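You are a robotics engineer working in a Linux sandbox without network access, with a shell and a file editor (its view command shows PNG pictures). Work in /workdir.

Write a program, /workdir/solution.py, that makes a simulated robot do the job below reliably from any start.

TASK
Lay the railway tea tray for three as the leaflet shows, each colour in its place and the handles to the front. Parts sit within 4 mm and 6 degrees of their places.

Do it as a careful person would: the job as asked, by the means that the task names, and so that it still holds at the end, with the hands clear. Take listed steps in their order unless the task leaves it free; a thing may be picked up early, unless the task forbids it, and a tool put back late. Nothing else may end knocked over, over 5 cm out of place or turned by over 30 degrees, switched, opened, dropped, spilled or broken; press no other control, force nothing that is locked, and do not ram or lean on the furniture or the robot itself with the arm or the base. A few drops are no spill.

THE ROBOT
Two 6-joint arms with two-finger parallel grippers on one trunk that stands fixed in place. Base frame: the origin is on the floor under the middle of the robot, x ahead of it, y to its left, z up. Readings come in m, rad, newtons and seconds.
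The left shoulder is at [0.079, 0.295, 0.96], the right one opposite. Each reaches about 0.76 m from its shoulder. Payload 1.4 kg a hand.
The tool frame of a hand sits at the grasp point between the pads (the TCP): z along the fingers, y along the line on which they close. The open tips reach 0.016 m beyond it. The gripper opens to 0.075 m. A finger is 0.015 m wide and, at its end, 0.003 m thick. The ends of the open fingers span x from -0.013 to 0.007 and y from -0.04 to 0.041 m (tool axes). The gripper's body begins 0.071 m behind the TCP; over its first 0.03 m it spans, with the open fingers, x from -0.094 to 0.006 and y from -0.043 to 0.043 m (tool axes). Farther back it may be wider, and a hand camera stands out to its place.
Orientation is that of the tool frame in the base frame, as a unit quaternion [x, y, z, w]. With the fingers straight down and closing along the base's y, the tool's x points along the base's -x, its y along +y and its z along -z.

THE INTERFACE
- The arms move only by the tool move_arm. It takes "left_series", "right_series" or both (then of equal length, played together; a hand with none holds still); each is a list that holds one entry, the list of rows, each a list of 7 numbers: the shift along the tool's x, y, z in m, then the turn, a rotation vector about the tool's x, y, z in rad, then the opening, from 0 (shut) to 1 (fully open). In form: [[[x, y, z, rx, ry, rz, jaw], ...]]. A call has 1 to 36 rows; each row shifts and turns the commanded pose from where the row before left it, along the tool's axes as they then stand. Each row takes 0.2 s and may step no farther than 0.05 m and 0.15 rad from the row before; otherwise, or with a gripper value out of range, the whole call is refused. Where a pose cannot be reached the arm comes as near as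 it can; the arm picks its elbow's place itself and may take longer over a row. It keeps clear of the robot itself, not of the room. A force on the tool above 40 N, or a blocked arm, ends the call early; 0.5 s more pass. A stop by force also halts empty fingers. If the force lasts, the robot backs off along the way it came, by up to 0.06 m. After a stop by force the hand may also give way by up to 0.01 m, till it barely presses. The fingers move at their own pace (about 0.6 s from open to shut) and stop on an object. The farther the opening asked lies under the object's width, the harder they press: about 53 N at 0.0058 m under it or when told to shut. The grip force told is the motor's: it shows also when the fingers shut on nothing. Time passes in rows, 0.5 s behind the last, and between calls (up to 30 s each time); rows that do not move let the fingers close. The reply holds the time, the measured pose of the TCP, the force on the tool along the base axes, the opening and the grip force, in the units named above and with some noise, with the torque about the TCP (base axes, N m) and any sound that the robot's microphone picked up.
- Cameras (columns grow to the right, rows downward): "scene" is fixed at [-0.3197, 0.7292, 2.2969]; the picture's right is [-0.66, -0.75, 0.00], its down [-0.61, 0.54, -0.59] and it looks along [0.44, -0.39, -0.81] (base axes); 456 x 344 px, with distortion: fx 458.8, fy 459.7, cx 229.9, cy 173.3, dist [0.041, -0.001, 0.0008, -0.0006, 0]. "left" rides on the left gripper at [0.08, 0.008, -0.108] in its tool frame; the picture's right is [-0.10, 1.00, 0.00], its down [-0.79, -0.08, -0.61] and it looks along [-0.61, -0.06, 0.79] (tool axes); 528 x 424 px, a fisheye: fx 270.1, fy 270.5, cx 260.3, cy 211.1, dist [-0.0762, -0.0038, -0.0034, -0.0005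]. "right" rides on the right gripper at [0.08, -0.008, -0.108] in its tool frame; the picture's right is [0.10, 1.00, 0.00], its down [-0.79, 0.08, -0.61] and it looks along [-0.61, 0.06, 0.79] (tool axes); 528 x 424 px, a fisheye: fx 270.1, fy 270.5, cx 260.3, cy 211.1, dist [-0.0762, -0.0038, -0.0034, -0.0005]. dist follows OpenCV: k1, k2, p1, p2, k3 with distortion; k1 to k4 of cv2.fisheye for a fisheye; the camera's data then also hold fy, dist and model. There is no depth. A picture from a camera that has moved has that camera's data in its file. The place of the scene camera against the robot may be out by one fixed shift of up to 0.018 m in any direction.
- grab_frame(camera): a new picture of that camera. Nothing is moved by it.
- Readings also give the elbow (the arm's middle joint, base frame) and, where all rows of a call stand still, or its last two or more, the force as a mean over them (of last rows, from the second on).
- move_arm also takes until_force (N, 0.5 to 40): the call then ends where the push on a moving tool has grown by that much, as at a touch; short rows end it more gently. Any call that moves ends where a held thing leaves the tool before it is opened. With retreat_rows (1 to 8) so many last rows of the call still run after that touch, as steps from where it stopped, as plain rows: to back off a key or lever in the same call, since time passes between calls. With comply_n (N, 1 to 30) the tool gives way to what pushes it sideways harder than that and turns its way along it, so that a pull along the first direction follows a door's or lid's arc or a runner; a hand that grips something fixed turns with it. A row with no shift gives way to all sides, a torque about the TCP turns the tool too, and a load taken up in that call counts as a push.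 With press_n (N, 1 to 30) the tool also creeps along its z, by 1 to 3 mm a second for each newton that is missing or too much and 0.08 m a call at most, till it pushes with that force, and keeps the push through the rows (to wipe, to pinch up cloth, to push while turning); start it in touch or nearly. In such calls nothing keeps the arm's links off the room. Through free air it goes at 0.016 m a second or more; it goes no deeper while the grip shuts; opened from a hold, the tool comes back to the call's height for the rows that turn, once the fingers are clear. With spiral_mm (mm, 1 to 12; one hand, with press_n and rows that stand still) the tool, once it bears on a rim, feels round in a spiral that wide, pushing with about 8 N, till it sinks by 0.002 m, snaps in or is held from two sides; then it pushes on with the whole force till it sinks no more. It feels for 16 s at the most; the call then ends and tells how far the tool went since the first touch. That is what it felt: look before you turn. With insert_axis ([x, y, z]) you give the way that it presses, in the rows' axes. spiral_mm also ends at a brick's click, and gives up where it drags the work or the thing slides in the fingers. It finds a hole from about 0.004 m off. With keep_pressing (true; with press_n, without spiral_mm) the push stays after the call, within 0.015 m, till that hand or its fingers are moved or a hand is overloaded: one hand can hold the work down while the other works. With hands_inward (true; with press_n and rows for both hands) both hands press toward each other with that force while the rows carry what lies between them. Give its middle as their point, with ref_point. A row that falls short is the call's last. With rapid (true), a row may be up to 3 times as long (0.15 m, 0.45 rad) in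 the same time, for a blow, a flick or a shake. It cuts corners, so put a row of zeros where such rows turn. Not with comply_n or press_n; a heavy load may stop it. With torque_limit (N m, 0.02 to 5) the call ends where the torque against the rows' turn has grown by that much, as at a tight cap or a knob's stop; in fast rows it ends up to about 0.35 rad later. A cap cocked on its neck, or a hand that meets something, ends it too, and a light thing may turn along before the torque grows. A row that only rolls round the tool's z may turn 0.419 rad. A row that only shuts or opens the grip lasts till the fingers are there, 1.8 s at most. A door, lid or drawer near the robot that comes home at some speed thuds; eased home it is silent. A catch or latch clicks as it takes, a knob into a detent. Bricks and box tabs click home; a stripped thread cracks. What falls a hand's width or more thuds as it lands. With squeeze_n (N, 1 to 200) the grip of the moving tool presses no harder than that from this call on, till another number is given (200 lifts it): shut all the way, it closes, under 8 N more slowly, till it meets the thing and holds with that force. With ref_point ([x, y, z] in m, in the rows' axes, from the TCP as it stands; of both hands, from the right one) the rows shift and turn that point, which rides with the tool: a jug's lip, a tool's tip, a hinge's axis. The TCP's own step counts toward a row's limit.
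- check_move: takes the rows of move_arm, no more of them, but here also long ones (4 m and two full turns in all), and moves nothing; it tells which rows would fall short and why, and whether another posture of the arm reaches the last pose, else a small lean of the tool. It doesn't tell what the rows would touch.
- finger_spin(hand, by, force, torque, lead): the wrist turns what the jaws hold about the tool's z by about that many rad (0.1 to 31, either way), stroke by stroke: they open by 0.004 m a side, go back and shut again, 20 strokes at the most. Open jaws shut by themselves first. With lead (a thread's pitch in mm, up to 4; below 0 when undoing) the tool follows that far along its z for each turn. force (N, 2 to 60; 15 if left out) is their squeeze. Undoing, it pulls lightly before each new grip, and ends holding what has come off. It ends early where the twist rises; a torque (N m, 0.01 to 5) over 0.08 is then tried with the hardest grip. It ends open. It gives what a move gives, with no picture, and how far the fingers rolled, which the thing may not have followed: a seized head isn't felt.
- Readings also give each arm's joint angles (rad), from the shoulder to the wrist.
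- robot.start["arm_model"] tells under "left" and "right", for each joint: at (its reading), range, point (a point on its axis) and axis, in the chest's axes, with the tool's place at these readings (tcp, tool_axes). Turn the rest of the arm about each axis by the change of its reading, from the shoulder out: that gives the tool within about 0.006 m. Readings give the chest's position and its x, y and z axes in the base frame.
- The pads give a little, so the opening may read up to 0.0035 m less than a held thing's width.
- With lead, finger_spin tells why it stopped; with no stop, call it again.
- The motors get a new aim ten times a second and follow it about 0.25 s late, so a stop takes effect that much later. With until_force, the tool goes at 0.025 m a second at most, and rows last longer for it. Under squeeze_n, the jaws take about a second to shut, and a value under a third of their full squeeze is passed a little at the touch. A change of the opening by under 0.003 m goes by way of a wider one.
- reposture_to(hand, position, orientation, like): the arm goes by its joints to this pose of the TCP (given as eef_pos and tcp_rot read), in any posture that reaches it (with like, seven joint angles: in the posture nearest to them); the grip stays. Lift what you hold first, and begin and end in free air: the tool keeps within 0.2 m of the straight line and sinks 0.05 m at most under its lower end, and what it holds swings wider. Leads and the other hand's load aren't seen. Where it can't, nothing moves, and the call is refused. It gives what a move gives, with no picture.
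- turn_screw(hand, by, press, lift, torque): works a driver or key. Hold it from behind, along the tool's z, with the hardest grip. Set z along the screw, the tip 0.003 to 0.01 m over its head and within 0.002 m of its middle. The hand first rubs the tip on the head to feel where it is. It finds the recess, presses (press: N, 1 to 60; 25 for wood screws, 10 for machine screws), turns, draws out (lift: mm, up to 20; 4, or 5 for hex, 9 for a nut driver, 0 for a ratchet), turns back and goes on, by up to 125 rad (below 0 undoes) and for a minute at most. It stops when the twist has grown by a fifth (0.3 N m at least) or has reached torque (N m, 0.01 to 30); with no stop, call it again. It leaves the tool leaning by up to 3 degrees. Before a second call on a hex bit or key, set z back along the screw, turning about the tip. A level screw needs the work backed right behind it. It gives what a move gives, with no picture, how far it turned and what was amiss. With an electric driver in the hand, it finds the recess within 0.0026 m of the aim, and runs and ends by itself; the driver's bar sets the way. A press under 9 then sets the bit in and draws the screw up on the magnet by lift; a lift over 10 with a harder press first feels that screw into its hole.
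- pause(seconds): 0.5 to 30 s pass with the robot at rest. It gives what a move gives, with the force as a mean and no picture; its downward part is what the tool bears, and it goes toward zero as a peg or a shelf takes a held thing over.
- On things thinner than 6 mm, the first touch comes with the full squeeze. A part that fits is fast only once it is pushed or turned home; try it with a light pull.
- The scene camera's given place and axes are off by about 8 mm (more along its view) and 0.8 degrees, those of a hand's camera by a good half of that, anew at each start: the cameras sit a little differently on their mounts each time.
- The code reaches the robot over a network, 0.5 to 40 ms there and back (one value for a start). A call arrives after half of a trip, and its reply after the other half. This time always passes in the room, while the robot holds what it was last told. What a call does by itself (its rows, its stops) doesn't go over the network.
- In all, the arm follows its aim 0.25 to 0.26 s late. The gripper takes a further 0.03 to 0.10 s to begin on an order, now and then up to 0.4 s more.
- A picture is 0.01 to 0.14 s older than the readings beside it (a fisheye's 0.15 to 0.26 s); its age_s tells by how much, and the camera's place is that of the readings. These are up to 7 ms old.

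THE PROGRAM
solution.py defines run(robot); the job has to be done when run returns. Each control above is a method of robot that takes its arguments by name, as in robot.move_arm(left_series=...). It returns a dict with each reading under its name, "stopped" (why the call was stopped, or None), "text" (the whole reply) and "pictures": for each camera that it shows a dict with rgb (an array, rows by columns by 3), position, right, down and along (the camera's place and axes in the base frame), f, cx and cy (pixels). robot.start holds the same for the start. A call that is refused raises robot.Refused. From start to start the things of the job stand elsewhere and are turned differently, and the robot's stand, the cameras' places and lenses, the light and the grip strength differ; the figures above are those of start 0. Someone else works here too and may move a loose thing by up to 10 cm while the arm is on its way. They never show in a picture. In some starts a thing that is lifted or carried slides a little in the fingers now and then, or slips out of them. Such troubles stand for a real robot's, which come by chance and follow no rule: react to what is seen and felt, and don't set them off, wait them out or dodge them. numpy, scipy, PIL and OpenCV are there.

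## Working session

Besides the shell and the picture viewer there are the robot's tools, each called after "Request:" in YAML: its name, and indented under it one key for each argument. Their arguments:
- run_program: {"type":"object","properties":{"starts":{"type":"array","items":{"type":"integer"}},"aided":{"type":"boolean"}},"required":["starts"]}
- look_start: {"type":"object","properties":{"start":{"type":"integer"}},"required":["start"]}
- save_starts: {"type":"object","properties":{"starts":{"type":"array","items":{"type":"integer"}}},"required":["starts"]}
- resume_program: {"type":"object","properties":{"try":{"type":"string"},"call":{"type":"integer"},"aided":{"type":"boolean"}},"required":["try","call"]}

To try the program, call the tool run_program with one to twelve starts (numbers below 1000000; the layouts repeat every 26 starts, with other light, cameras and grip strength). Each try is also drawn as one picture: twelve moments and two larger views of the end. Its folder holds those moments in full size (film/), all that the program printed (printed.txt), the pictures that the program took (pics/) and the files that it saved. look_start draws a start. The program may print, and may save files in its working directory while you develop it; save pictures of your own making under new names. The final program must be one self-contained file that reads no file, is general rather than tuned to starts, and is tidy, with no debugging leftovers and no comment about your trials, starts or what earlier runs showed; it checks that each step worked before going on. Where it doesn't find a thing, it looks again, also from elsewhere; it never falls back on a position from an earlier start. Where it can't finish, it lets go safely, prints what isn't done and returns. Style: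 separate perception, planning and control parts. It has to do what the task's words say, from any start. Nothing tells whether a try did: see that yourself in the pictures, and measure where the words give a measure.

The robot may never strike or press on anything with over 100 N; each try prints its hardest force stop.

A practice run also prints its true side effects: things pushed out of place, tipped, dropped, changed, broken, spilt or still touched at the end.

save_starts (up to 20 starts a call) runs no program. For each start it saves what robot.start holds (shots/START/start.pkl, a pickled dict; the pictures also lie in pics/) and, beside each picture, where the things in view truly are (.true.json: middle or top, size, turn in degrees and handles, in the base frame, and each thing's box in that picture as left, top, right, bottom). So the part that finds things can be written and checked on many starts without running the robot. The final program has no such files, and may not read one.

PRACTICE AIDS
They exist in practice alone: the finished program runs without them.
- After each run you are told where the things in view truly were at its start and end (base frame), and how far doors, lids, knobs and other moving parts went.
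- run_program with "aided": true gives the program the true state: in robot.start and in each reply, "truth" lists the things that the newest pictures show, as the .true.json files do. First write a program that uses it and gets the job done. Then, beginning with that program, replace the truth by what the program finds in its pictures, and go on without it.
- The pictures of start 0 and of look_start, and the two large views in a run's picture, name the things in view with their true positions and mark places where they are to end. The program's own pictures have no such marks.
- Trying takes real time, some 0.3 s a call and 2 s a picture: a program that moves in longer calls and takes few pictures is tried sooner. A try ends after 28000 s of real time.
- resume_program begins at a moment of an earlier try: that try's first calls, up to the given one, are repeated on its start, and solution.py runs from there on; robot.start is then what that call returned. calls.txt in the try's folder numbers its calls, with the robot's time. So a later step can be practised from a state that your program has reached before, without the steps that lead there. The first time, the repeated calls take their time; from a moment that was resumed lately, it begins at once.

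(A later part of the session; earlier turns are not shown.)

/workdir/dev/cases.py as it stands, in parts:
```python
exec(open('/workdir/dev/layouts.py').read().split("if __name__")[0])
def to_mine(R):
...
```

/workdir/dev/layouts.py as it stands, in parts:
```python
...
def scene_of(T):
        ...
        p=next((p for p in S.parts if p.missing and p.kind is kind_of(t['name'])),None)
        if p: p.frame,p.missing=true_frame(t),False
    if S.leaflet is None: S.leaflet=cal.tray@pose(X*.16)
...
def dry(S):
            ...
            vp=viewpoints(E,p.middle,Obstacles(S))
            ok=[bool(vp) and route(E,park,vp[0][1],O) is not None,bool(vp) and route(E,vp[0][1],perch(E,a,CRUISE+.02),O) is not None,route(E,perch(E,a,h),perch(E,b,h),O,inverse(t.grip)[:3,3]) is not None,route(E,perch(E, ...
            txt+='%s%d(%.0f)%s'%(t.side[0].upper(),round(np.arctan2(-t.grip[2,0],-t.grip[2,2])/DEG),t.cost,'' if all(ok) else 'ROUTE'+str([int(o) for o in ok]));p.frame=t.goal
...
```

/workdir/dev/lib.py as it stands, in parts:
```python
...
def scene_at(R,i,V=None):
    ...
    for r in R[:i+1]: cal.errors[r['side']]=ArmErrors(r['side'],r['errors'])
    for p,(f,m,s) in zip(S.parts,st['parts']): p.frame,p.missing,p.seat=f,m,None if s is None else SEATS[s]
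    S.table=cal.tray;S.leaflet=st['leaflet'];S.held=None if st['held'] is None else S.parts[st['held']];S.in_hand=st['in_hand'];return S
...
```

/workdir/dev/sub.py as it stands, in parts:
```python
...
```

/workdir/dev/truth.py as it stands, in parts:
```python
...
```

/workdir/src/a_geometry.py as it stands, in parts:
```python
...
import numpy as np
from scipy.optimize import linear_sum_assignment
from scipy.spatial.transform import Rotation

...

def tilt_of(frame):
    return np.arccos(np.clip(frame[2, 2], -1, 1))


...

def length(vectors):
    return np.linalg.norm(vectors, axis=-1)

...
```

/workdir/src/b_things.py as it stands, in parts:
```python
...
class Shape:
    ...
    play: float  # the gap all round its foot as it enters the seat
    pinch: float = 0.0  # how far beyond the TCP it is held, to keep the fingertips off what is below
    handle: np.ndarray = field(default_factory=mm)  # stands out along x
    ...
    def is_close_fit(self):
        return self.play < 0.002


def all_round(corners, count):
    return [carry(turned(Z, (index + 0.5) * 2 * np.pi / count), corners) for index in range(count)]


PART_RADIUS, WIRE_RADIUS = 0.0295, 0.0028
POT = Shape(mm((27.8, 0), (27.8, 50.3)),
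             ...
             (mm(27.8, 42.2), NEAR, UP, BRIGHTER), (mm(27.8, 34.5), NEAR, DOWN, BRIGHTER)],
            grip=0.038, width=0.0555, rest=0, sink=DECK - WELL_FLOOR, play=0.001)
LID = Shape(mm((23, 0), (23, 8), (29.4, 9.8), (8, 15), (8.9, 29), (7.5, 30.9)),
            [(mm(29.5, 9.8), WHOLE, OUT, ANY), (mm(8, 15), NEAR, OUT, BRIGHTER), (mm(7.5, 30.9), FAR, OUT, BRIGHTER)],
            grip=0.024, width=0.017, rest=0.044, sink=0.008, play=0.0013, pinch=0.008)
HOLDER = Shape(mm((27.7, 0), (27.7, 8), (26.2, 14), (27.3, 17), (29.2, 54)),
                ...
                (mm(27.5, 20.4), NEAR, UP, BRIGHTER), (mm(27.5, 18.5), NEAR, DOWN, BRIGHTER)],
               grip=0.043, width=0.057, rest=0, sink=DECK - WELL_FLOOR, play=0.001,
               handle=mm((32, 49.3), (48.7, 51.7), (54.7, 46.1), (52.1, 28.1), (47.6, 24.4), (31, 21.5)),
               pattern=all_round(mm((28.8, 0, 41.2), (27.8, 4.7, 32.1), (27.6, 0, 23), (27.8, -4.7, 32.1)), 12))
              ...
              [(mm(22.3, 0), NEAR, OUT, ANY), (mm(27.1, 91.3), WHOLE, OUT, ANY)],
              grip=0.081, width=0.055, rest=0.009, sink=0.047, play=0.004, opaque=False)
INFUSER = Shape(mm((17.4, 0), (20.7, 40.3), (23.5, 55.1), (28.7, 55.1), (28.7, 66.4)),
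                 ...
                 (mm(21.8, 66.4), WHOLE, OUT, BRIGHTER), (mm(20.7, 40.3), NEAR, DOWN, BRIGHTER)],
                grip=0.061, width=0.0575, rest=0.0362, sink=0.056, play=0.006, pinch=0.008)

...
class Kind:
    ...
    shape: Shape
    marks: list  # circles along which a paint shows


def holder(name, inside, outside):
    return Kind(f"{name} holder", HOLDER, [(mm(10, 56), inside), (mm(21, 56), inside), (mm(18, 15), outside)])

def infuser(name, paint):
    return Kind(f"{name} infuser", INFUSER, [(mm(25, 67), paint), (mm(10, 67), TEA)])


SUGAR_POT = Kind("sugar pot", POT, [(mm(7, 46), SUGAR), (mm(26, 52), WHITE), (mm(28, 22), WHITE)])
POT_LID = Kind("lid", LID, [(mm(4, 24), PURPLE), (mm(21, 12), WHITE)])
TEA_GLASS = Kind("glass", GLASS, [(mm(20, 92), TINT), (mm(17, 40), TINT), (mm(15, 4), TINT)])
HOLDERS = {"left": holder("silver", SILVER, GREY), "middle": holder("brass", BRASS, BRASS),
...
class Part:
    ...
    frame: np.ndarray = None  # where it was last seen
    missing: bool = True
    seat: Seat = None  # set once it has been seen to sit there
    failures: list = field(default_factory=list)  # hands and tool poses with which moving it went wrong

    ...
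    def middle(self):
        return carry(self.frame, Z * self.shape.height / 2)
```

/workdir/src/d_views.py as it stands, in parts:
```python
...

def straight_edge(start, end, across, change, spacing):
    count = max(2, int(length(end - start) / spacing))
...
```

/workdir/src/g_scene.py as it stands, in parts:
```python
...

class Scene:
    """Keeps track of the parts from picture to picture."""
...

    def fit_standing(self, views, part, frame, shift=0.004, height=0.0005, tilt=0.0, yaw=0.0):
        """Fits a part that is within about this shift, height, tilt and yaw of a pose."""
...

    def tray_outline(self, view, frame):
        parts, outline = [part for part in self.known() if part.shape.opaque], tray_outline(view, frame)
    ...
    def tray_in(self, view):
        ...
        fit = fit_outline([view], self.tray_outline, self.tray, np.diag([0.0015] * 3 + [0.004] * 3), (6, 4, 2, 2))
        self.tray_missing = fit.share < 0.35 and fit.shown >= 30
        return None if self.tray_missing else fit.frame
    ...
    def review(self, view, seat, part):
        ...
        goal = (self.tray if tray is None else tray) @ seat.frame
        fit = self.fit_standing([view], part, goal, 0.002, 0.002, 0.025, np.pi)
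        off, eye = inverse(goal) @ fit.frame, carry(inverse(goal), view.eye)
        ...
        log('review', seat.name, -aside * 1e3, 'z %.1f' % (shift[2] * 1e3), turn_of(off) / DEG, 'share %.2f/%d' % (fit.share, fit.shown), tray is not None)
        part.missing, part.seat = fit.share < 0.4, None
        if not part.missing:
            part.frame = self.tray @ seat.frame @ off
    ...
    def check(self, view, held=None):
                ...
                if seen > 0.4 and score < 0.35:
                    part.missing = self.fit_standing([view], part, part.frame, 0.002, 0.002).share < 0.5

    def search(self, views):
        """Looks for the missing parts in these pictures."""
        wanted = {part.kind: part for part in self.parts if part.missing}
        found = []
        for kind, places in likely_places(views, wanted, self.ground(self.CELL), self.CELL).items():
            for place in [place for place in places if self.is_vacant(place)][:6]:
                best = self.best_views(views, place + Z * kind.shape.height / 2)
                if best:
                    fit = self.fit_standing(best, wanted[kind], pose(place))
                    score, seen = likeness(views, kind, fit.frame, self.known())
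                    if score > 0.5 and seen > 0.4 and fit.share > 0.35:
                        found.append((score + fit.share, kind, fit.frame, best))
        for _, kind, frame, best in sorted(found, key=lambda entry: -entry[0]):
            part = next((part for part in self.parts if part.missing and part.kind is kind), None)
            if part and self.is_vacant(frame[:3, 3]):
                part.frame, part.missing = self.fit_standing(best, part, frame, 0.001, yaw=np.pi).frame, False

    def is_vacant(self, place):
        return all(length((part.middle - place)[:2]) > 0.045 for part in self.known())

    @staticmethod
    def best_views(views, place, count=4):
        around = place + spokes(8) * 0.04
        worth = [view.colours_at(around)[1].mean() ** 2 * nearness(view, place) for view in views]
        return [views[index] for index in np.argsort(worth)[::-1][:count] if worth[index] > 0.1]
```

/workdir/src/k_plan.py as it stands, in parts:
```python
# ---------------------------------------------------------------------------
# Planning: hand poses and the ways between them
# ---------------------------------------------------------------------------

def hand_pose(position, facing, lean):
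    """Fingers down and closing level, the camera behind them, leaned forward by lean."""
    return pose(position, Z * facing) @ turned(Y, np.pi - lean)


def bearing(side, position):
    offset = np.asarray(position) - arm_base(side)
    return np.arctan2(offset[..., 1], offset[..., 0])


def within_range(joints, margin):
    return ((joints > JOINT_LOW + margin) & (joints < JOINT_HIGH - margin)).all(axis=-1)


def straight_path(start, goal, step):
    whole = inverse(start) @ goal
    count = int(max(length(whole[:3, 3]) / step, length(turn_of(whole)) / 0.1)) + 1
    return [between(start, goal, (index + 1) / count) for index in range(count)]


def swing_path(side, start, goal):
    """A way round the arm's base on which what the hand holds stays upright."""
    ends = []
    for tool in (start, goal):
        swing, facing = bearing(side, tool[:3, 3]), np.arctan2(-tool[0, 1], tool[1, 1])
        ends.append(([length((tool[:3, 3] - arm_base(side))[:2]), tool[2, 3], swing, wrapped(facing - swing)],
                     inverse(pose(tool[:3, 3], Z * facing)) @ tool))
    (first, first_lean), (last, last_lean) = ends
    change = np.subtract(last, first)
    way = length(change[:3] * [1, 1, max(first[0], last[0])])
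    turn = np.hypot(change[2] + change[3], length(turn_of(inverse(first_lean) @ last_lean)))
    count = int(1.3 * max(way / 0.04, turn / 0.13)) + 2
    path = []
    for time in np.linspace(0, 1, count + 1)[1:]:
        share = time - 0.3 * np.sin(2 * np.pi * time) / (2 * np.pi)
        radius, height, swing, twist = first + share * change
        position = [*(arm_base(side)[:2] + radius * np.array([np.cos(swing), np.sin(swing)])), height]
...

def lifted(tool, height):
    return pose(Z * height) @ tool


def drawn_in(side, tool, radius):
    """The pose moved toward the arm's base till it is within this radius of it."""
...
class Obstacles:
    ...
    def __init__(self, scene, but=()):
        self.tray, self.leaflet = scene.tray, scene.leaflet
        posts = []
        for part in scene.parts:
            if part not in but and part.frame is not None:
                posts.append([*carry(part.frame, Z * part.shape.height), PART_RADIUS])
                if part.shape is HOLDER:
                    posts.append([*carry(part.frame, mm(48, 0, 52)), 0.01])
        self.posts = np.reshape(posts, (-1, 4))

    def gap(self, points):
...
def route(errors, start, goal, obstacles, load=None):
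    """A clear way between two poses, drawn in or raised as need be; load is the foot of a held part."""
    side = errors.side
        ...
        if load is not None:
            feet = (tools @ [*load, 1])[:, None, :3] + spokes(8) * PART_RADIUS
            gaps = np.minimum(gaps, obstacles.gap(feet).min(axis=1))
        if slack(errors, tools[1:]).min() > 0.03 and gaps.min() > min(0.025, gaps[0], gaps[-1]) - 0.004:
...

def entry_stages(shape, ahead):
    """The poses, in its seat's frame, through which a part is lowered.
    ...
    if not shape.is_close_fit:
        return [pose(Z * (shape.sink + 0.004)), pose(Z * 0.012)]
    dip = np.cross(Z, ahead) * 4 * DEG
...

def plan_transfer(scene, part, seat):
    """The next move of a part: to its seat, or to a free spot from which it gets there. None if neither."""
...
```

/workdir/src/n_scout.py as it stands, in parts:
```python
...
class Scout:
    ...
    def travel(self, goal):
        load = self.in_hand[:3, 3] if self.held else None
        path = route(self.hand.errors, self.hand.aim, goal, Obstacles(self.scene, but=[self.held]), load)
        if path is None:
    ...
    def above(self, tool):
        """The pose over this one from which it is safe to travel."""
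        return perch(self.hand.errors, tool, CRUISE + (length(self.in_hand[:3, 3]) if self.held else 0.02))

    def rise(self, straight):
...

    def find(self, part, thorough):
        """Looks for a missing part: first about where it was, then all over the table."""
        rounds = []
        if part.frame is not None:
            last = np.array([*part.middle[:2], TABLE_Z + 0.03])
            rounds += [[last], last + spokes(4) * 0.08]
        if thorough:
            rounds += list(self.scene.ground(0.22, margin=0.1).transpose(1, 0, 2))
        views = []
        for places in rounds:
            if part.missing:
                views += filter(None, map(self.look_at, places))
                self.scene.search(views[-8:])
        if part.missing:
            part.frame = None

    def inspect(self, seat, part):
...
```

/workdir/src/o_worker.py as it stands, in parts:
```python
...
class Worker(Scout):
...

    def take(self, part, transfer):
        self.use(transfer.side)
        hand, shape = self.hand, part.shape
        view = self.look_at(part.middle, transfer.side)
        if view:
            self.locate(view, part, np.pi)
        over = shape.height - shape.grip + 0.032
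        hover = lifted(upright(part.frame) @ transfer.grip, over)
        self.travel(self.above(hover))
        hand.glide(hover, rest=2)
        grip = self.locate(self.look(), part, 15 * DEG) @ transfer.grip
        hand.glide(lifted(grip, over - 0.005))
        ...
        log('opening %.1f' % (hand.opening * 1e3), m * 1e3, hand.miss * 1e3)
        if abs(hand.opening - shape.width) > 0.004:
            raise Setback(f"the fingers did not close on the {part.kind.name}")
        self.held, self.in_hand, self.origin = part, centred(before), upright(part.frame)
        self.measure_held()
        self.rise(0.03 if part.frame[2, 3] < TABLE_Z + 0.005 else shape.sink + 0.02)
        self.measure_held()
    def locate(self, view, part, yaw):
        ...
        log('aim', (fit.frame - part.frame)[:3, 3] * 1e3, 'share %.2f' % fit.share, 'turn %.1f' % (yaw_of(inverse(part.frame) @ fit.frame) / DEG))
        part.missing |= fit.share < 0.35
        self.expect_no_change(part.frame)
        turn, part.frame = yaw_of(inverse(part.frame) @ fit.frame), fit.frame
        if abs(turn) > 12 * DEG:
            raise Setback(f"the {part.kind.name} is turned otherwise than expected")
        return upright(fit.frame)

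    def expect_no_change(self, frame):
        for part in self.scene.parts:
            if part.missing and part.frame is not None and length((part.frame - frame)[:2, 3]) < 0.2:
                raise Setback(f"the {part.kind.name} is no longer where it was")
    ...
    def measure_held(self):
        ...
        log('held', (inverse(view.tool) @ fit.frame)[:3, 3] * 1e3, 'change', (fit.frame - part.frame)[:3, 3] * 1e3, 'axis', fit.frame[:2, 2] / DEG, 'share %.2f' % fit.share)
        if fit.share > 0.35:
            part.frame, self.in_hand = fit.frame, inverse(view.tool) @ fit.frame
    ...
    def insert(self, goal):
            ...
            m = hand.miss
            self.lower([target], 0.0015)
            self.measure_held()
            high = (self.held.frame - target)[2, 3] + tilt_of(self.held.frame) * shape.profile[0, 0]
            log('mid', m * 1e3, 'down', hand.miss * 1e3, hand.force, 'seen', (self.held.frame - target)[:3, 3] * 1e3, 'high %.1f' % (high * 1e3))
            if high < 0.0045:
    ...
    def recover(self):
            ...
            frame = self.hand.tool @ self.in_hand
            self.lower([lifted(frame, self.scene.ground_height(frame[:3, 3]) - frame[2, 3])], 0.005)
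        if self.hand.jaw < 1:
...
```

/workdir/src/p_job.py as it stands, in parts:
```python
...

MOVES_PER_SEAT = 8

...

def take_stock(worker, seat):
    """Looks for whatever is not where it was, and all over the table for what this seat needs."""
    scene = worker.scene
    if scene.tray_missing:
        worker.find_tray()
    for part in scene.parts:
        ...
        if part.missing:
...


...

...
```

View /workdir/view/a.png

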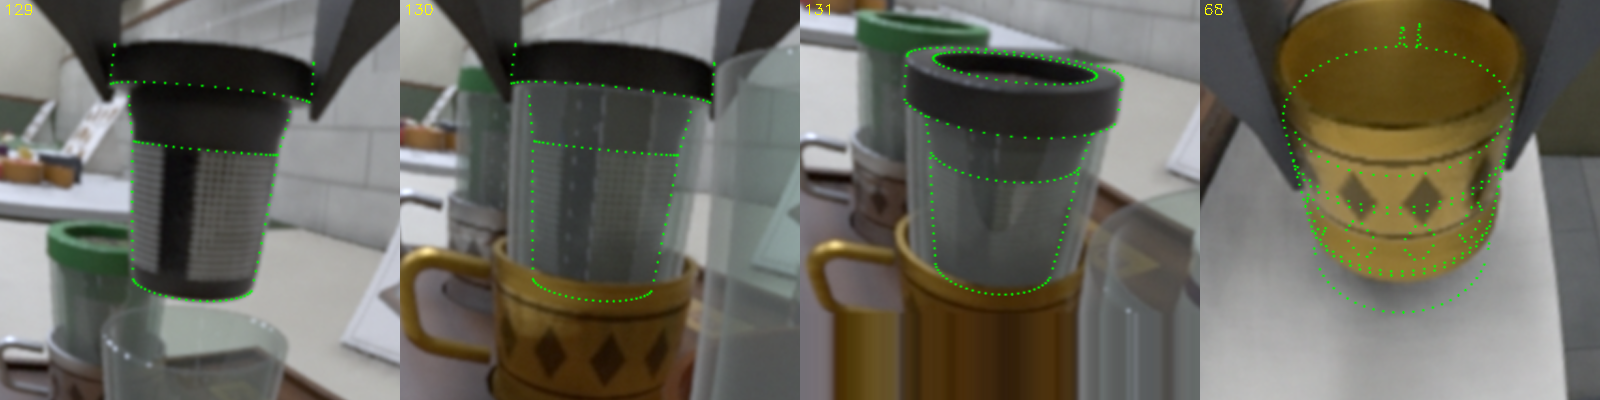

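```bash
cd /workdir && python - <<'E'
exec(open('/workdir/dev/sub.py').read())
s=open('src/k_plan.py').read()
i=s.index('# ---------------------------------------------------------------------------\n# Planning: which hand takes')
open('src/k_plan.py','w').write(s[:i])
open('src/l_moves.py','w').write('''# ---------------------------------------------------------------------------
# Planning: which hand takes a part how, and where it puts it
# ---------------------------------------------------------------------------

FACINGS = np.arange(0, 360, 10) * DEG
LEANS = np.array([-38, -30, -20, -10, 0, 10, 20, 30, 38, 46, 54, 62, 69, 75]) * DEG
GRIPS = np.array([[hand_pose(0 * Z, facing, lean) for lean in LEANS] for facing in FACINGS])
SIDE_GRIPS = np.array([hand_pose(0 * Z, (90 - 90 * sign + roll) * DEG, sign * lean * DEG)
                       for sign in (1, -1) for roll in (-28, -14, 0, 14, 28) for lean in range(30, 145, 6)])
CLEAR_OF_HANDLE = np.abs(np.sin(FACINGS))[:, None] < np.where(LEANS < 50 * DEG, 0.7, 0.4)
PINCHES = mm(0, 10, 16, 21, 25)  # ever nearer the fingertips, for a part that is out of reach otherwise
RELAY_COST = 2.0


@dataclass
class Transfer:
    part: Part
    side: str
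    grip: np.ndarray  # the tool's pose in the part's frame
    goal: np.ndarray  # the part's pose when it is put down
    cost: float
    final: bool = False  # into its seat, or else onto the table to be gripped anew


def grips_on(shape, turns, pinch):
    """The tool's poses, with these turns, in the frame of a part that it holds."""
    return pose(Z * shape.grip) @ turns @ pose(-Z * max(pinch, shape.pinch))


def straight_lift(shape, frames):
    """How far a part has to go straight up to be clear of what it stands in."""
    return 0.03 if np.min(underside(frames)) < TABLE_Z + 0.005 else shape.sink + 0.02


def grip_costs(errors, shape, frames, grips, obstacles):
    """How awkward each grip is on a part at this pose, or at each of many."""
    tools = frames @ grips
    inward = unit((arm_base(errors.side) - tools[..., :3, 3]) * [1, 1, 0])
    room = np.min([slack(errors, shifted(tools, shift)) for shift in
                   (0 * Z, Z * straight_lift(shape, frames), Z * (CRUISE - np.min(underside(frames))) + inward * 0.03)], 0)
    twist = wrapped(facing_of(tools) - bearing(errors.side, tools[..., :3, 3]))
    lean = np.arctan2(-tools[..., 2, 0], -tools[..., 2, 2])
    costs = (((lean - 15 * DEG) / (35 * DEG)) ** 2 + 0.3 * twist ** 2 + 4 * tools[..., 2, 1] ** 2
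             + 3 * np.exp(-np.abs(room) / 0.12))
    good = room > 0.06
    if obstacles and good.any():
        gaps = obstacles.hand_gap(errors, tools[good])
        costs[good] += np.where(gaps > 0.004, 4 * np.exp(-np.abs(gaps) / 0.008), np.inf)
    return np.where(good, costs, np.inf)


def handle_costs(shape):
    if shape is not HOLDER:
        return 0
    return np.where(CLEAR_OF_HANDLE, np.sin(FACINGS)[:, None] ** 2, np.inf)


def by_turn(costs):
    """Costs by hand, turn of the part about its axis, facing and lean, from those of the unturned part."""
    return np.stack([np.roll(costs, -turn, axis=1) for turn in range(len(FACINGS))], axis=1)


def cheapest(transfers):
    return min((transfer for transfer in transfers if transfer and np.isfinite(transfer.cost)),
               key=lambda transfer: transfer.cost, default=None)


class Planner:
    """Plans the next move of one part, as if the ignored parts were not there."""

    def __init__(self, scene, part, ignored=()):
        self.scene, self.part, self.shape = scene, part, part.shape
        self.ignored = [part, *ignored]
        self.obstacles = Obstacles(scene, but=scene.stack_at(part.frame) + self.ignored)

    def costs(self, frames, grips, obstacles=None):
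        return np.array([grip_costs(errors, self.shape, frames, grips, obstacles)
                         for errors in self.scene.calibration.errors.values()])

    def taking_costs(self, grips):
        """The costs of gripping the part where it is; they are higher for grips like those that failed."""
        costs = self.costs(self.part.stance, grips, self.obstacles)
        for side, tool in self.part.failures:
            unlike = ((self.part.stance @ grips - tool) ** 2).sum(axis=(-2, -1))
            costs[list(SIDES).index(side)] += 2 * np.exp(-unlike / 0.15)
        return costs[:, None]

    def free_spots(self, cell):
        spots = self.scene.ground(cell, margin=0.05).reshape(-1, 3)
        room = 0.075 if self.shape is HOLDER or self.part.is_lying else 0.055
        spots = spots[(self.obstacles.gap(spots) > room) & (spots[:, 0] < 0.7)]
        return spots[self.scene.is_table(spots)]

    def pick(self, costs, grips, goal, final=False):
        """The best transfer in a table of costs by hand, turn at the goal, facing and lean."""
        side, turn, facing, lean = np.unravel_index(costs.argmin(), costs.shape)
        return Transfer(self.part, list(SIDES)[side], grips[facing, lean], goal @ turned(Z, FACINGS[turn]),
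                        costs.min(), final)

    def best_spot(self, spots, grips, total, best=None):
        """The best transfer to one of these spots; total gives its whole costs from those at the spot."""
        def by_way_of(spot, obstacles=None):
            return self.pick(total(by_turn(self.costs(pose(spot), grips, obstacles))), grips, pose(spot))

        for hope in sorted(map(by_way_of, spots), key=lambda transfer: transfer.cost):
            if hope.cost < (best.cost if best else np.inf):
                best = cheapest([best, by_way_of(hope.goal[:3, 3], self.obstacles)])
        return best

    def toward(self, seat, pinch):
        """A move of the standing part: to its seat, or to a free spot from which it gets there."""
        grips, goal = grips_on(self.shape, GRIPS, pinch), self.scene.goal_for(seat)
        taking = self.taking_costs(grips) + handle_costs(self.shape)
        beside_goal = Obstacles(self.scene, but=self.scene.stack_at(goal) + self.ignored)
        seating = 1.5 * by_turn(self.costs(goal, grips, beside_goal))
        seating[..., (LEANS < -15 * DEG) | (LEANS > 50 * DEG)] += RELAY_COST  # the camera would see too little
        if self.shape is HOLDER:
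            seating = seating[:, :1]
        direct = self.pick(taking + seating, grips, goal, final=True)
        onward = seating.min(axis=1, keepdims=True) + handle_costs(self.shape) + RELAY_COST
        if direct.cost <= taking.min() + onward.min():
            return cheapest([direct])
        return self.best_spot(self.free_spots(0.025), grips, best=cheapest([direct]),
                              total=lambda there: taking + there + (there + onward).min(axis=(0, 2, 3))[:, None, None])

    def away_from(self, places):
        """A move of the standing part to a free spot that is well clear of these places."""
        grips, spots = grips_on(self.shape, GRIPS, 0), self.free_spots(0.04)
        taking = self.taking_costs(grips) + handle_costs(self.shape)
        clear = length((spots[:, None] - places)[..., :2]).min(axis=1) > 0.2
        return self.best_spot(spots[clear], grips, lambda there: taking + there)

    def righting(self):
        """A move of the part that lies on its side: stood up on a free spot, or laid where that can be done."""
        grips = grips_on(self.shape, SIDE_GRIPS, 0.007)
        places = np.array([pose(spot, Z * turn) for spot in self.free_spots(0.05) for turn in FACINGS[::3]])
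        if not places.size:
            return None
        goals = np.array([places, places @ self.shape.lying])
        standing, lying = (self.costs(frames[:, None], grips, self.obstacles) for frames in goals)
        standing += 3 * length((places - self.scene.tray)[:, None, :2, 3])
        onward = (lying + standing.min(axis=1, keepdims=True)).min(axis=(0, 2))[:, None] + RELAY_COST
        costs = self.taking_costs(grips) + np.array([standing, lying + onward])
        laid, side, place, grip = np.unravel_index(costs.argmin(), costs.shape)
        return cheapest([Transfer(self.part, list(SIDES)[side], grips[grip], goals[laid, place], costs.min())])


def plan_move(scene, part, seat, ignored=()):
    """The next move of a part on its way to a seat, or None."""
    planner = Planner(scene, part, ignored)
    if part.is_lying:
        return planner.righting()
    return next(filter(None, (planner.toward(seat, pinch) for pinch in PINCHES)), None)


def plan_clearing(scene, part, seat):
    """A move that takes another loose part out of this one's way, or None."""
    for other in sorted(scene.known(but=part), key=lambda other: length(other.middle - part.middle))[:4]:
        if other.seat is None and plan_move(scene, part, seat, [other]):
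            planner, places = Planner(scene, other), [part.middle, other.middle, scene.goal_for(seat)[:3, 3]]
            transfer = planner.righting() if other.is_lying else planner.away_from(np.array(places))
            if transfer:
                return transfer
    return None


def centred(in_hand):
    """A part's pose in the tool frame once the closing fingers have pushed it into their middle."""
    result = pose(turn=np.cross(in_hand[:3, 2], in_hand[:3, 2] * [1, 0, 1])) @ in_hand
    result[1, 3] = 0
    return result


'''+s[s.index('def entry_stages'):s.index('def plan_transfer')])
sub('a_','''def length(''','''def shifted(frames, shift):
    result = frames.copy()
    result[..., :3, 3] += shift
    return result


def lifted(frames, height):
    return shifted(frames, Z * height)


def length(''','return np.arccos(np.clip(frame[2, 2], -1, 1))','return np.arccos(np.clip(frames[..., 2, 2], -1, 1))','def tilt_of(frame)','def tilt_of(frames)',
'from scipy.optimize import linear_sum_assignment\n','')
sub('k_','''def lifted(tool, height):
    return pose(Z * height) @ tool


''','','''def bearing(''','''def facing_of(tools):
    return np.arctan2(-tools[..., 0, 1], tools[..., 1, 1])


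def underside(frames):
    """The height of a part's lowest point, or a little less."""
    return frames[..., 2, 3] - PART_RADIUS * np.sin(tilt_of(frames))


def bearing(''','np.arctan2(-tool[0, 1], tool[1, 1])','facing_of(tool)',
'''        posts = []
        for part in scene.parts:
            if part not in but and part.frame is not None:
                posts.append([*carry(part.frame, Z * part.shape.height), PART_RADIUS])
                if part.shape is HOLDER:
                    posts.append([*carry(part.frame, mm(48, 0, 52)), 0.01])
        self.posts = np.reshape(posts, (-1, 4))
''','''        self.posts = [post for part in scene.parts if part not in but and part.frame is not None for post in part.posts]
''','load is the foot of a held part','load is a held part\'s pose in the hand',
'''            feet = (tools @ [*load, 1])[:, None, :3] + spokes(8) * PART_RADIUS
''','''            feet = np.array([carry(tool @ load, spokes(8) * PART_RADIUS) for tool in tools])
''')
sub('b_','''        return self.play < 0.002
''','''        return self.play < 0.002

    @property
    def lying(self):
        """Its pose on its side, with its top toward x and its middle over the origin."""
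        flare = np.arctan2(*(self.profile[1:] - self.profile[0]).T).max()
        return pose(np.cos(flare) * np.array([-self.height / 2, 0, self.profile[0, 0]]), Y * (np.pi / 2 - flare))
''','''        return carry(self.frame, Z * self.shape.height / 2)
''','''        return carry(self.frame, Z * self.shape.height / 2)

    @property
    def is_lying(self):
        return tilt_of(self.frame) > 45 * DEG

    @property
    def stance(self):
        """The pose for which it is gripped: a slight tilt is left to the closing fingers."""
        hold = pose(Z * self.shape.grip)
        return self.frame if self.is_lying else upright(self.frame @ hold) @ inverse(hold)

    @property
    def posts(self):
        """Upright cylinders (x, y, top, radius) that cover it."""
        if self.is_lying:
            axis = carry(self.frame, np.linspace(Z * 0.018, Z * (self.shape.height - 0.018), 3))
            return [[*point + Z * PART_RADIUS, 0.034] for point in axis]
        handle = [[*carry(self.frame, mm(48, 0, 52)), 0.01]] if self.shape is HOLDER else []
        return [[*carry(self.frame, Z * self.shape.height), PART_RADIUS], *handle]
''','''    pinch: float = 0.0''','''    proof: float  # the share of its outline that a picture must show for it to be there
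    pinch: float = 0.0''',
'''rest=0, sink=DECK - WELL_FLOOR, play=0.001)''','''rest=0, sink=DECK - WELL_FLOOR, play=0.001, proof=0.38)''',
'play=0.0013, ','play=0.0013, proof=0.45, ','''play=0.001,
''','''play=0.001, proof=0.33,
''','play=0.004, ','play=0.004, proof=0.48, ','play=0.006, ','play=0.006, proof=0.42, ','grip=0.061','grip=0.062',
'''    marks: list  # circles along which a paint shows
''','''    marks: list  # circles along which a paint shows
    wall: Paint = None  # what shows when it lies on its side
''','''(mm(18, 15), outside)])''','''(mm(18, 15), outside)],
                inside)''','(mm(10, 67), TEA)])','(mm(10, 67), TEA)], paint)','(mm(28, 22), WHITE)])','(mm(28, 22), WHITE)], PURPLE)','(mm(15, 4), TINT)])','(mm(15, 4), TINT)], TINT)')
sub('d_','''def straight_edge(''','''def freedom_about(axes, pivot, shifts, turns):
    """Moves of a thing, as columns in its own frame: shifts along these axes and turns about them through a pivot."""
    moves = [[*axis * shift, 0, 0, 0] for axis, shift in zip(axes, shifts)]
    return np.transpose(moves + [[*np.cross(pivot, axis) * turn, *axis * turn] for axis, turn in zip(axes, turns)])


def straight_edge(''')
s=open('src/g_scene.py').read()
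a=s.index('    def fit_standing');b=s.index('    def tray_outline')
s=s[:a]+'''    def fit_resting(self, views, part, frame, shift=0.004, height=0.0005, tilt=0.0, yaw=0.0):
        """Fits a part that stands or lies within about this shift, height, tilt and yaw of a pose."""
        lying = tilt_of(frame) > 45 * DEG
        freedom = freedom_about(frame[:3, :3], Z * part.shape.height / 2 * lying,
                                (shift, shift, height), (tilt, tilt, shift / 0.04 * lying))
        return self.fit_part(views, part, frame, freedom, 0 if lying else yaw)

    def fit_held(self, view, part, in_hand):
        """Fits a part that may have slid or swung between the fingers; a greater move needs a better match."""
        freedom = freedom_about(in_hand[:3, :3], Z * part.shape.grip, mm(3, 0.6, 3), (0.02, 0.1, 0.02))
        best = self.fit_part([view], part, view.tool @ in_hand, freedom / 4, 15 * DEG)
        for scale in (1, 3):
            if best.share < 0.7:
                fit = self.fit_part([view], part, view.tool @ in_hand, freedom * scale, 15 * DEG)
                best = fit if fit.share > best.share + 0.05 * (1 + scale) else best
        return best

'''+s[b:]
a=s.index('    def search(');b=s.index('    def is_vacant')
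s=s[:a]+'''    def search(self, views):
        """Looks for the missing parts in these pictures, standing or else on their sides."""
        wanted = {part.kind: part for part in self.parts if part.missing}
        found = list(self.standing_in(views, wanted))
        for kind, part in wanted.items():
            sure = sum(other is kind and fit.share > 0.7 for _, other, fit, _ in found)
            if kind.wall and part.frame is not None and not sure:
                found += self.lying_in(views, part)
        for _, kind, fit, best in sorted(found, key=lambda entry: -entry[0]):
            part = next((part for part in self.parts if part.missing and part.kind is kind), None)
            if part and self.is_vacant(carry(fit.frame, Z * kind.shape.height / 2)):
                part.frame, part.missing = self.fit_resting(best, part, fit.frame, 0.001, yaw=np.pi).frame, False
                log('found', kind.name, part.middle * 1e3, 'tilt %.0f share %.2f' % (tilt_of(part.frame) / DEG, fit.share))

    def standing_in(self, views, wanted):
        """Sightings of standing parts of these kinds, each with its worth, kind, fit and best pictures."""
        for kind, places in likely_places(views, wanted, self.ground(self.CELL), self.CELL).items():
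            for place in [place for place in places if self.is_vacant(place)][:6]:
                best = self.best_views(views, place + Z * kind.shape.height / 2)
                if best:
                    fit = self.fit_resting(best, wanted[kind], pose(place))
                    score, seen = likeness(views, kind, fit.frame, self.known())
                    if score > 0.5 and seen > 0.4 and fit.share > 0.35:
                        yield score + fit.share, kind, fit, best

    def lying_in(self, views, part):
        """Sightings of this part on its side, at the patches of its paint that are nearest to where it was."""
        patch = Kind("patch", part.shape, [(mm(3, 30), part.kind.wall), (mm(11, 30), part.kind.wall)])
        places = filter(self.is_vacant, likely_places(views, [patch], self.ground(self.CELL), self.CELL)[patch])
        for place in sorted(places, key=lambda place: length(place - part.middle))[:3]:
            best = self.best_views(views, place + Z * PART_RADIUS, 3)
            if best:
                fits = [self.fit_resting(best, part, pose(place, Z * yaw) @ part.shape.lying, 0.01)
                        for yaw in np.arange(0, 360, 30) * DEG]
                fit = self.fit_resting(best, part, max(fits, key=lambda fit: fit.matched).frame, 0.002, 0.002, 0.03)
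                if fit.share > max(part.shape.proof, 0.45):
                    yield 2 * fit.share, part.kind, fit, best

'''+s[b:]
s=s.replace('fit_standing','fit_resting').replace('0.002, 0.002).share < 0.5','0.002, 0.002).share < part.shape.proof')
s=s.replace('''        part.missing, part.seat = fit.share < 0.4, None
''','''        colours, _ = likeness([view], part.kind, fit.frame, self.known(but=part))
        part.missing, part.seat = fit.share < part.shape.proof or colours < 0.085, None
''').replace("goal, 0.002, 0.002, 0.025, np.pi)","goal, 0.0015, 0.0015, 0.02, np.pi)")
open('src/g_scene.py','w').write(s)
E
cat >> dev/lib.py <<'E'
def log(*a): print(*a)
E
cat > /tmp/t1.py <<'E'
exec(open('/workdir/dev/cases.py').read())
run='/workdir/runs/016_start4';R=raw(run);M=to_mine(R);V=loadrec(run,False,range(116,124));print(carry(M,[.442,-.335,.765])*1e3)
ims=[]
for vs in ([117],[118],[117,118],[117,118,119,120,121]):
    S=scene_at(R,117);t=time.time();p=[p for p in S.parts if p.missing][0];S.search([V[i] for i in vs]);print(vs,time.time()-t)
    v=V[vs[0]];ims.append(draw(v,[(p.frame,part_outline(p.shape,v,p.frame))],2.5,(p.middle,400)))
sheet(ims,4)
E
python /tmp/t1.py
```

```text
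[ 450.29 -333.86  765.  ]
found glass [ 450.87 -335.16  764.13] tilt 86 share 0.59
[117] 0.9585859775543213
found glass [ 451.92 -332.76  764.86] tilt 88 share 0.83
[118] 0.9850573539733887
found glass [ 451.81 -332.94  765.07] tilt 88 share 0.65
[117, 118] 1.1572527885437012
found glass [ 452.08 -333.16  764.67] tilt 88 share 0.57
[117, 118, 119, 120, 121] 0.8642477989196777
```

View /workdir/view/a.png

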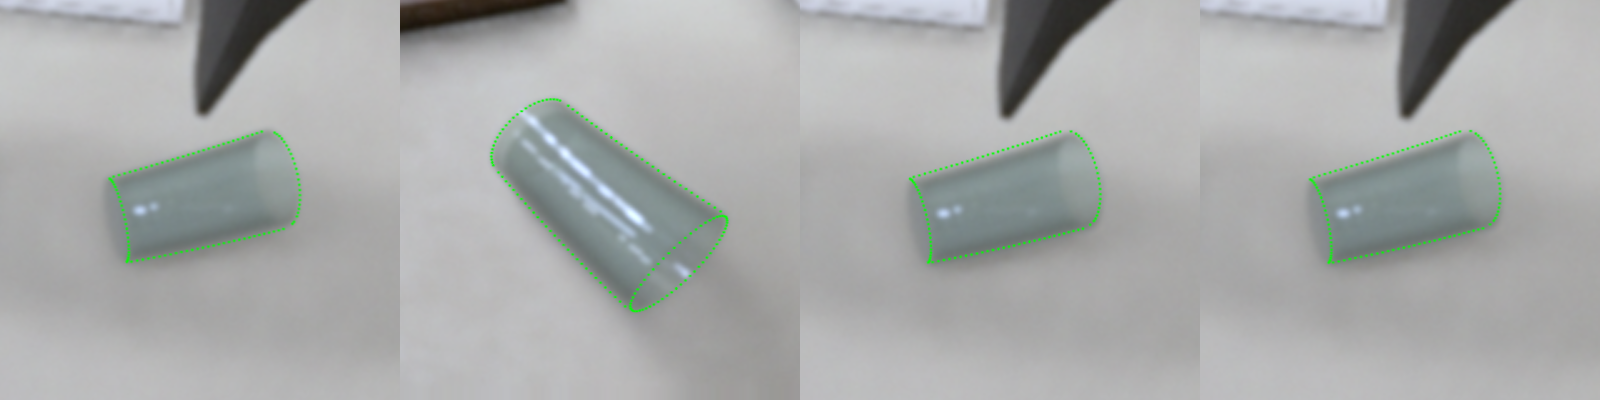

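```bash
cd /workdir && python - <<'E'
exec(open('/workdir/dev/sub.py').read())
sub('b_','proof=0.38','proof=0.3','proof=0.45','proof=0.55','proof=0.33','proof=0.3','proof=0.48','proof=0.5','proof=0.42','proof=0.5',
'# the share of its outline that a picture must show for it to be there','# a share of its outline that the empty seat never shows')
sub('g_','0.002, 0.002).share < part.shape.proof','0.002, 0.002).share < SEEN','if fit.share > max(part.shape.proof, 0.45):','if fit.share > SEEN + 0.08:',
'seen > 0.4 and fit.share > 0.35','seen > 0.4 and fit.share > SEEN','fit.share < 0.35 and fit.shown','fit.share < SEEN and fit.shown',
'fit.share < part.shape.proof or colours < 0.085, None','fit.share + (colours - 0.5) / 5 < part.shape.proof, None',
'class Scene:','SEEN = 0.35  # the least share of its outline that a thing shows where it is\n\n\nclass Scene:')
sub('n_','''        load = self.in_hand[:3, 3] if self.held else None
''','''        load = self.in_hand if self.held else None
''','''        return perch(self.hand.errors, tool, CRUISE + (length(self.in_hand[:3, 3]) if self.held else 0.02))
''','''        below = tool[2, 3] - underside(tool @ self.in_hand) if self.held else 0.02
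        return perch(self.hand.errors, tool, CRUISE + below)
''','''    def find(self, part, thorough):
        """Looks for a missing part: first about where it was, then all over the table."""
        rounds = []
        if part.frame is not None:
            last = np.array([*part.middle[:2], TABLE_Z + 0.03])
            rounds += [[last], last + spokes(4) * 0.08]
        if thorough:
            rounds += list(self.scene.ground(0.22, margin=0.1).transpose(1, 0, 2))
        views = []
        for places in rounds:
            if part.missing:
                views += filter(None, map(self.look_at, places))
                self.scene.search(views[-8:])
        if part.missing:
            part.frame = None
''','''    def find(self, part, rounds):
        """Looks for a missing part at one round of places after the other."""
        views = []
        for places in rounds:
            if part.missing:
                views += filter(None, map(self.look_at, places))
                self.scene.search(views[-8:])

    def find_nearby(self, part):
        last = np.array([*part.middle[:2], TABLE_Z + 0.03])
        self.find(part, [[last + 0.04 * Y, last - 0.04 * Y], last + spokes(3) * 0.1])
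        part.lost = part.missing

    def find_anywhere(self, part):
        rows = self.scene.ground(0.22, margin=0.1).transpose(1, 0, 2).reshape(-1, 3)
        last = self.scene.tray if part.frame is None else part.frame
        self.find(part, itertools.batched(sorted(rows, key=lambda place: abs(place[1] - last[1, 3]).round(1)), 3))
''')
sub('b_','''    missing: bool = True
''','''    missing: bool = True
    lost: bool = True  # it is nowhere near that place
''')
sub('k_','''if part not in but and part.frame is not None for post''','''if part not in but and not part.lost for post''')
sub('g_','''                part.frame, part.missing = self.fit_resting(best, part, fit.frame, 0.001, yaw=np.pi).frame, False
''','''                part.seen_at(self.fit_resting(best, part, fit.frame, 0.001, yaw=np.pi).frame)
''','''        if not part.missing:
            part.frame = self.tray @ seat.frame @ off
''','''        if not part.missing:
            part.seen_at(self.tray @ seat.frame @ off)
''')
sub('b_','''    @property
    def shape(self):''','''    def seen_at(self, frame):
        self.frame, self.missing, self.lost = frame, False, False

    @property
    def shape(self):''')
sub('o_','''    def take(self, part, transfer):
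        self.use(transfer.side)
        hand, shape = self.hand, part.shape
''','''    def take(self, transfer):
        self.use(transfer.side)
        hand, part = self.hand, transfer.part
''','''        over = shape.height - shape.grip + 0.032
        hover = lifted(upright(part.frame) @ transfer.grip, over)
        self.travel(self.above(hover))
        hand.glide(hover, rest=2)
''','''        grip = part.stance @ transfer.grip
        over = max(top for _, _, top, _ in part.posts) + 0.03 - grip[2, 3]
        self.travel(self.above(lifted(grip, over)))
        hand.glide(lifted(grip, over), rest=2)
''','''        if abs(hand.opening - shape.width) > 0.004:''','''        if abs(hand.opening - part.shape.width) > 0.006:''',
'centred(before), upright(part.frame)','centred(before), part.stance',
'self.rise(0.03 if part.frame[2, 3] < TABLE_Z + 0.005 else shape.sink + 0.02)','self.rise(straight_lift(part.shape, self.origin))',
'fit_standing','fit_resting','part.missing |= fit.share < 0.35','part.missing = fit.share < SEEN',
'''        turn, part.frame = yaw_of(inverse(part.frame) @ fit.frame), fit.frame
        if abs(turn) > 12 * DEG:''','''        turn, part.frame = turn_of(inverse(part.frame) @ fit.frame), fit.frame
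        if length(turn) > 12 * DEG:''','return upright(fit.frame)','return part.stance',
'part.missing and part.frame is not None and','part.missing and not part.lost and','if fit.share > 0.35:','if fit.share > SEEN:',
'''            self.lower([target], 0.0015)
            self.measure_held()
            high = (self.held.frame - target)[2, 3] + tilt_of(self.held.frame) * shape.profile[0, 0]
''','''            home = lifted(target, release_height(shape, self.in_hand))
            if self.lower([home], 0.0015) and not shape.is_close_fit and length(hand.miss[:2]) > 0.0015:
                hand.learn()
                hand.settle(level=0.0015, height=0.003, tries=2)
            self.measure_held()
            high = underside(self.held.frame) * -1 + 2 * self.held.frame[2, 3] - home[2, 3]
'''.replace("underside(self.held.frame) * -1 + 2 * self.held.frame[2, 3] - home[2, 3]","(self.held.frame - home)[2, 3] + tilt_of(self.held.frame) * shape.profile[0, 0]"),
'self.scene.ground_height(frame[:3, 3]) - frame[2, 3]','self.scene.ground_height(frame[:3, 3]) - underside(frame)')
sub('l_','''def entry_stages(''','''def release_height(shape, in_hand):
    """How high over its seat a part is let go, so that neither it nor a fingertip presses a loose fit aside."""
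    tips = carry(inverse(in_hand), FINGER[1:3])[:, 2]
    return 0 if shape.is_close_fit else np.clip(shape.sink - tips.min(), 0.001, 0.006)


def entry_stages(''','pose(Z * 0.012)]','pose(Z * 0.014)]')
s=open('src/p_job.py').read()
a=s.index('def take_stock');b=s.index('def check_tray')
s=s[:a]+'''def take_stock(worker, seat):
    """Looks for whatever is not where it was, and all over the table for what this seat needs."""
    scene = worker.scene
    if scene.tray_missing:
        worker.find_tray()
    for part in scene.parts:
        if part.missing and not part.lost:
            log('missing', part.kind.name)
            if part.kind is seat.kind and scene.is_open(seat) and scene.is_near(part, seat):
                worker.inspect(seat, part)
            worker.find_nearby(part)
    for part in scene.parts:
        if part.missing and part.kind is seat.kind and scene.is_open(seat):
            worker.inspect(seat, part)
            worker.find_anywhere(part)


def move_toward(worker, seat):
    """Makes the next move toward getting a part into this seat."""
    scene = worker.scene
    take_stock(worker, seat)
    if not scene.is_open(seat):
        return
    parts = scene.candidates(seat)
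    transfer = (cheapest(plan_move(scene, part, seat) for part in parts)
                or cheapest(plan_clearing(scene, part, seat) for part in parts))
    if transfer is None:
        for part in parts:
            part.missing = True
        raise Impasse(f"the {seat.kind.name} {'cannot be reached' if parts else 'is not to be found'}")
    part = transfer.part
    log('=====', seat.name, transfer.side, 'lean %.0f' % (np.arctan2(-transfer.grip[2, 0], -transfer.grip[2, 2]) / DEG), 'cost %.1f' % transfer.cost, transfer.final, part.frame[:2, 3] * 1e3, transfer.goal[:2, 3] * 1e3, part.kind.name * (part.kind is not seat.kind), 'LYING' * int(part.is_lying))
    grip = transfer.side, part.stance @ transfer.grip
    try:
        worker.take(transfer)
        if transfer.final:
            worker.insert(transfer.goal)
            scene.review(worker.hand.look(), seat, part)
        else:
            worker.set_down(transfer.goal)
    except Setback:
        if not part.missing:
            part.failures.append(grip)
        raise
    worker.rise(0)


'''+s[b:]
s=s.replace('Impasse','Setback').replace('MOVES_PER_SEAT = 8','MOVES_PER_SEAT = 12')
open('src/p_job.py','w').write(s)
s=open('dev/layouts.py').read()
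s=s.replace("p.frame,p.missing=true_frame(t),False","p.seen_at(true_frame(t))").replace("plan_transfer","plan_move").replace("inverse(t.grip)[:3,3]","inverse(t.grip)")
open('dev/layouts.py','w').write(s)
s=open('dev/lib.py').read()
s=s.replace("p.frame,p.missing,p.seat=f,m,","p.lost,p.frame,p.missing,p.seat=f is None,f,m,");open('dev/lib.py','w').write(s)
E
ls dev/lay; cat > dev/mklay.py <<'E'
# layouts from aided runs
import pickle,json,sys,os
for run in sys.argv[1:]:
    s=int(run.split('start')[1])%26;R=pickle.load(open(run+'/rec.pkl','rb'));T={}
    for r in R[:16]:
        for t in r['truth'] or []: T.setdefault((t['name'],round(t['centre'][0],2),round(t['centre'][1],2)),t)
    if len(T)==13: json.dump(list(T.values()),open(f'/workdir/dev/lay/{s}.json','w'))
E
python dev/mklay.py runs/016_* runs/011_start22; python dev/layouts.py 10 20 0
cat > dev/t_lying.py <<'E'
exec(open('/workdir/dev/layouts.py').read().split("if __name__")[0])
rng=np.random.default_rng(int(sys.argv[1]))
def routes(S,t):
    p=t.part;E=S.calibration.errors[t.side];O=Obstacles(S,[p]);a,b=p.stance@t.grip,t.goal@t.grip;ih=inverse(t.grip)
    up=lambda x:perch(E,x,CRUISE+x[2,3]-underside(x@ih));vp=viewpoints(E,p.middle,Obstacles(S))
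    return (not vp or route(E,vp[0][1],perch(E,a,CRUISE+.02),O) is not None) and route(E,up(a),up(b),O,ih) is not None
for n in range(int(sys.argv[2])):
    s=rng.choice([0,1,2,3,4,5,6,7,10,11,12,13,14,15,16,17,19,20,21,22,23]);S=scene_of(layout(s));k=rng.integers(5,11)
    if any(p.missing for p in S.parts): continue
    for p,seat in zip(S.parts[:k],SEATS): p.frame,p.seat=S.tray@seat.frame,seat
    p=S.parts[k];yaw=rng.uniform(0,6.28);place=p.frame[:3,3]+turned(Z,yaw)[:3,0]*.06
    p.frame=pose(place,Z*yaw)@p.shape.lying
    if Obstacles(S,[p]).gap(np.array(p.posts)[:,:3]-Z*.04).min()<.03: continue
    r=min(length((place-arm_base(x))[:2]) for x in SIDES);txt='';t0=time.time()
    for j in range(3):
        t=plan_move(S,p,SEATS[k])
        if t is None: txt+='NONE';break
        w=p.stance@t.grip;txt+='%s%d>%d(%.0f)%s '%(t.side[0],np.arctan2(-w[2,0],-w[2,2])/DEG,np.arctan2(-t.grip[2,0],-t.grip[2,2])/DEG,t.cost,'' if routes(S,t) else 'ROUTE');p.frame=t.goal
        if not p.is_lying: break
    print(s,p.kind.name[-5:],'r%.2f'%r,'y%d'%(yaw/DEG),txt,'%.0fs'%(time.time()-t0),end=' | ',flush=True)
E
(python dev/t_lying.py 1 45 > /tmp/l1.txt 2>&1 &); python dev/t_lying.py 2 45; sleep 5; cat /tmp/l1.txt
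```

```text
20 glass r0.67 y107 NONE 4s | ls: cannot access 'dev/lay': No such file or directory
Traceback (most recent call last):
  File "/workdir/dev/mklay.py", line 7, in <module>
    if len(T)==13: json.dump(list(T.values()),open(f'/workdir/dev/lay/{s}.json','w'))
                                              ~~~~^^^^^^^^^^^^^^^^^^^^^^^^^^^^^^^^^^
FileNotFoundError: [Errno 2] No such file or directory: '/workdir/dev/lay/0.json'
Traceback (most recent call last):
  File "/workdir/dev/layouts.py", line 39, in <module>
    t=time.time();print(s,dry(scene_of(layout(s))),'%.0fs'%(time.time()-t),flush=True)
                              ~~~~~~~~^^^^^^^^^^^
  File "/workdir/dev/layouts.py", line 14, in scene_of
    cal=Calibration();cal.tray=true_frame([t for t in T if t['name']=='well tray'][0]);S=Scene(cal);S.table=cal.tray;S.is_table=lambda p:np.ones(len(p),bool)
                                          ~~~~~~~~~~~~~~~~~~~~~~~~~~~~~~~~~~~~~~~~^^^
IndexError: list index out of range
Traceback (most recent call last):
  File "/workdir/dev/t_lying.py", line 8, in <module>
    s=rng.choice([0,1,2,3,4,5,6,7,10,11,12,13,14,15,16,17,19,20,21,22,23]);S=scene_of(layout(s));k=rng.integers(5,11)
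                                                                             ~~~~~~~~^^^^^^^^^^^
  File "<string>", line 14, in scene_of
IndexError: list index out of range
```

```bash
cd /workdir && pkill -f t_lying; mkdir -p dev/lay; python dev/mklay.py runs/016_* runs/011_start22; ls dev/lay; python dev/layouts.py 10 20 0; (python dev/t_lying.py 1 45 > /tmp/l1.txt 2>&1 &); python dev/t_lying.py 2 45; sleep 15; cat /tmp/l1.txt
```

```text
0.json
22.json
4.json
20 glass r0.67 y107 NONE 4s | 11 fuser r0.51 y341 l23>102(8) l-18>59(5)  14s | Traceback (most recent call last):
  File "/workdir/dev/layouts.py", line 39, in <module>
    t=time.time();print(s,dry(scene_of(layout(s))),'%.0fs'%(time.time()-t),flush=True)
                              ~~~~~~~~^^^^^^^^^^^
  File "/workdir/dev/layouts.py", line 14, in scene_of
    cal=Calibration();cal.tray=true_frame([t for t in T if t['name']=='well tray'][0]);S=Scene(cal);S.table=cal.tray;S.is_table=lambda p:np.ones(len(p),bool)
                                          ~~~~~~~~~~~~~~~~~~~~~~~~~~~~~~~~~~~~~~~~^^^
IndexError: list index out of range
Traceback (most recent call last):
  File "/workdir/dev/t_lying.py", line 8, in <module>
    s=rng.choice([0,1,2,3,4,5,6,7,10,11,12,13,14,15,16,17,19,20,21,22,23]);S=scene_of(layout(s));k=rng.integers(5,11)
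                                                                             ~~~~~~~~^^^^^^^^^^^
  File "<string>", line 14, in scene_of
IndexError: list index out of range
```

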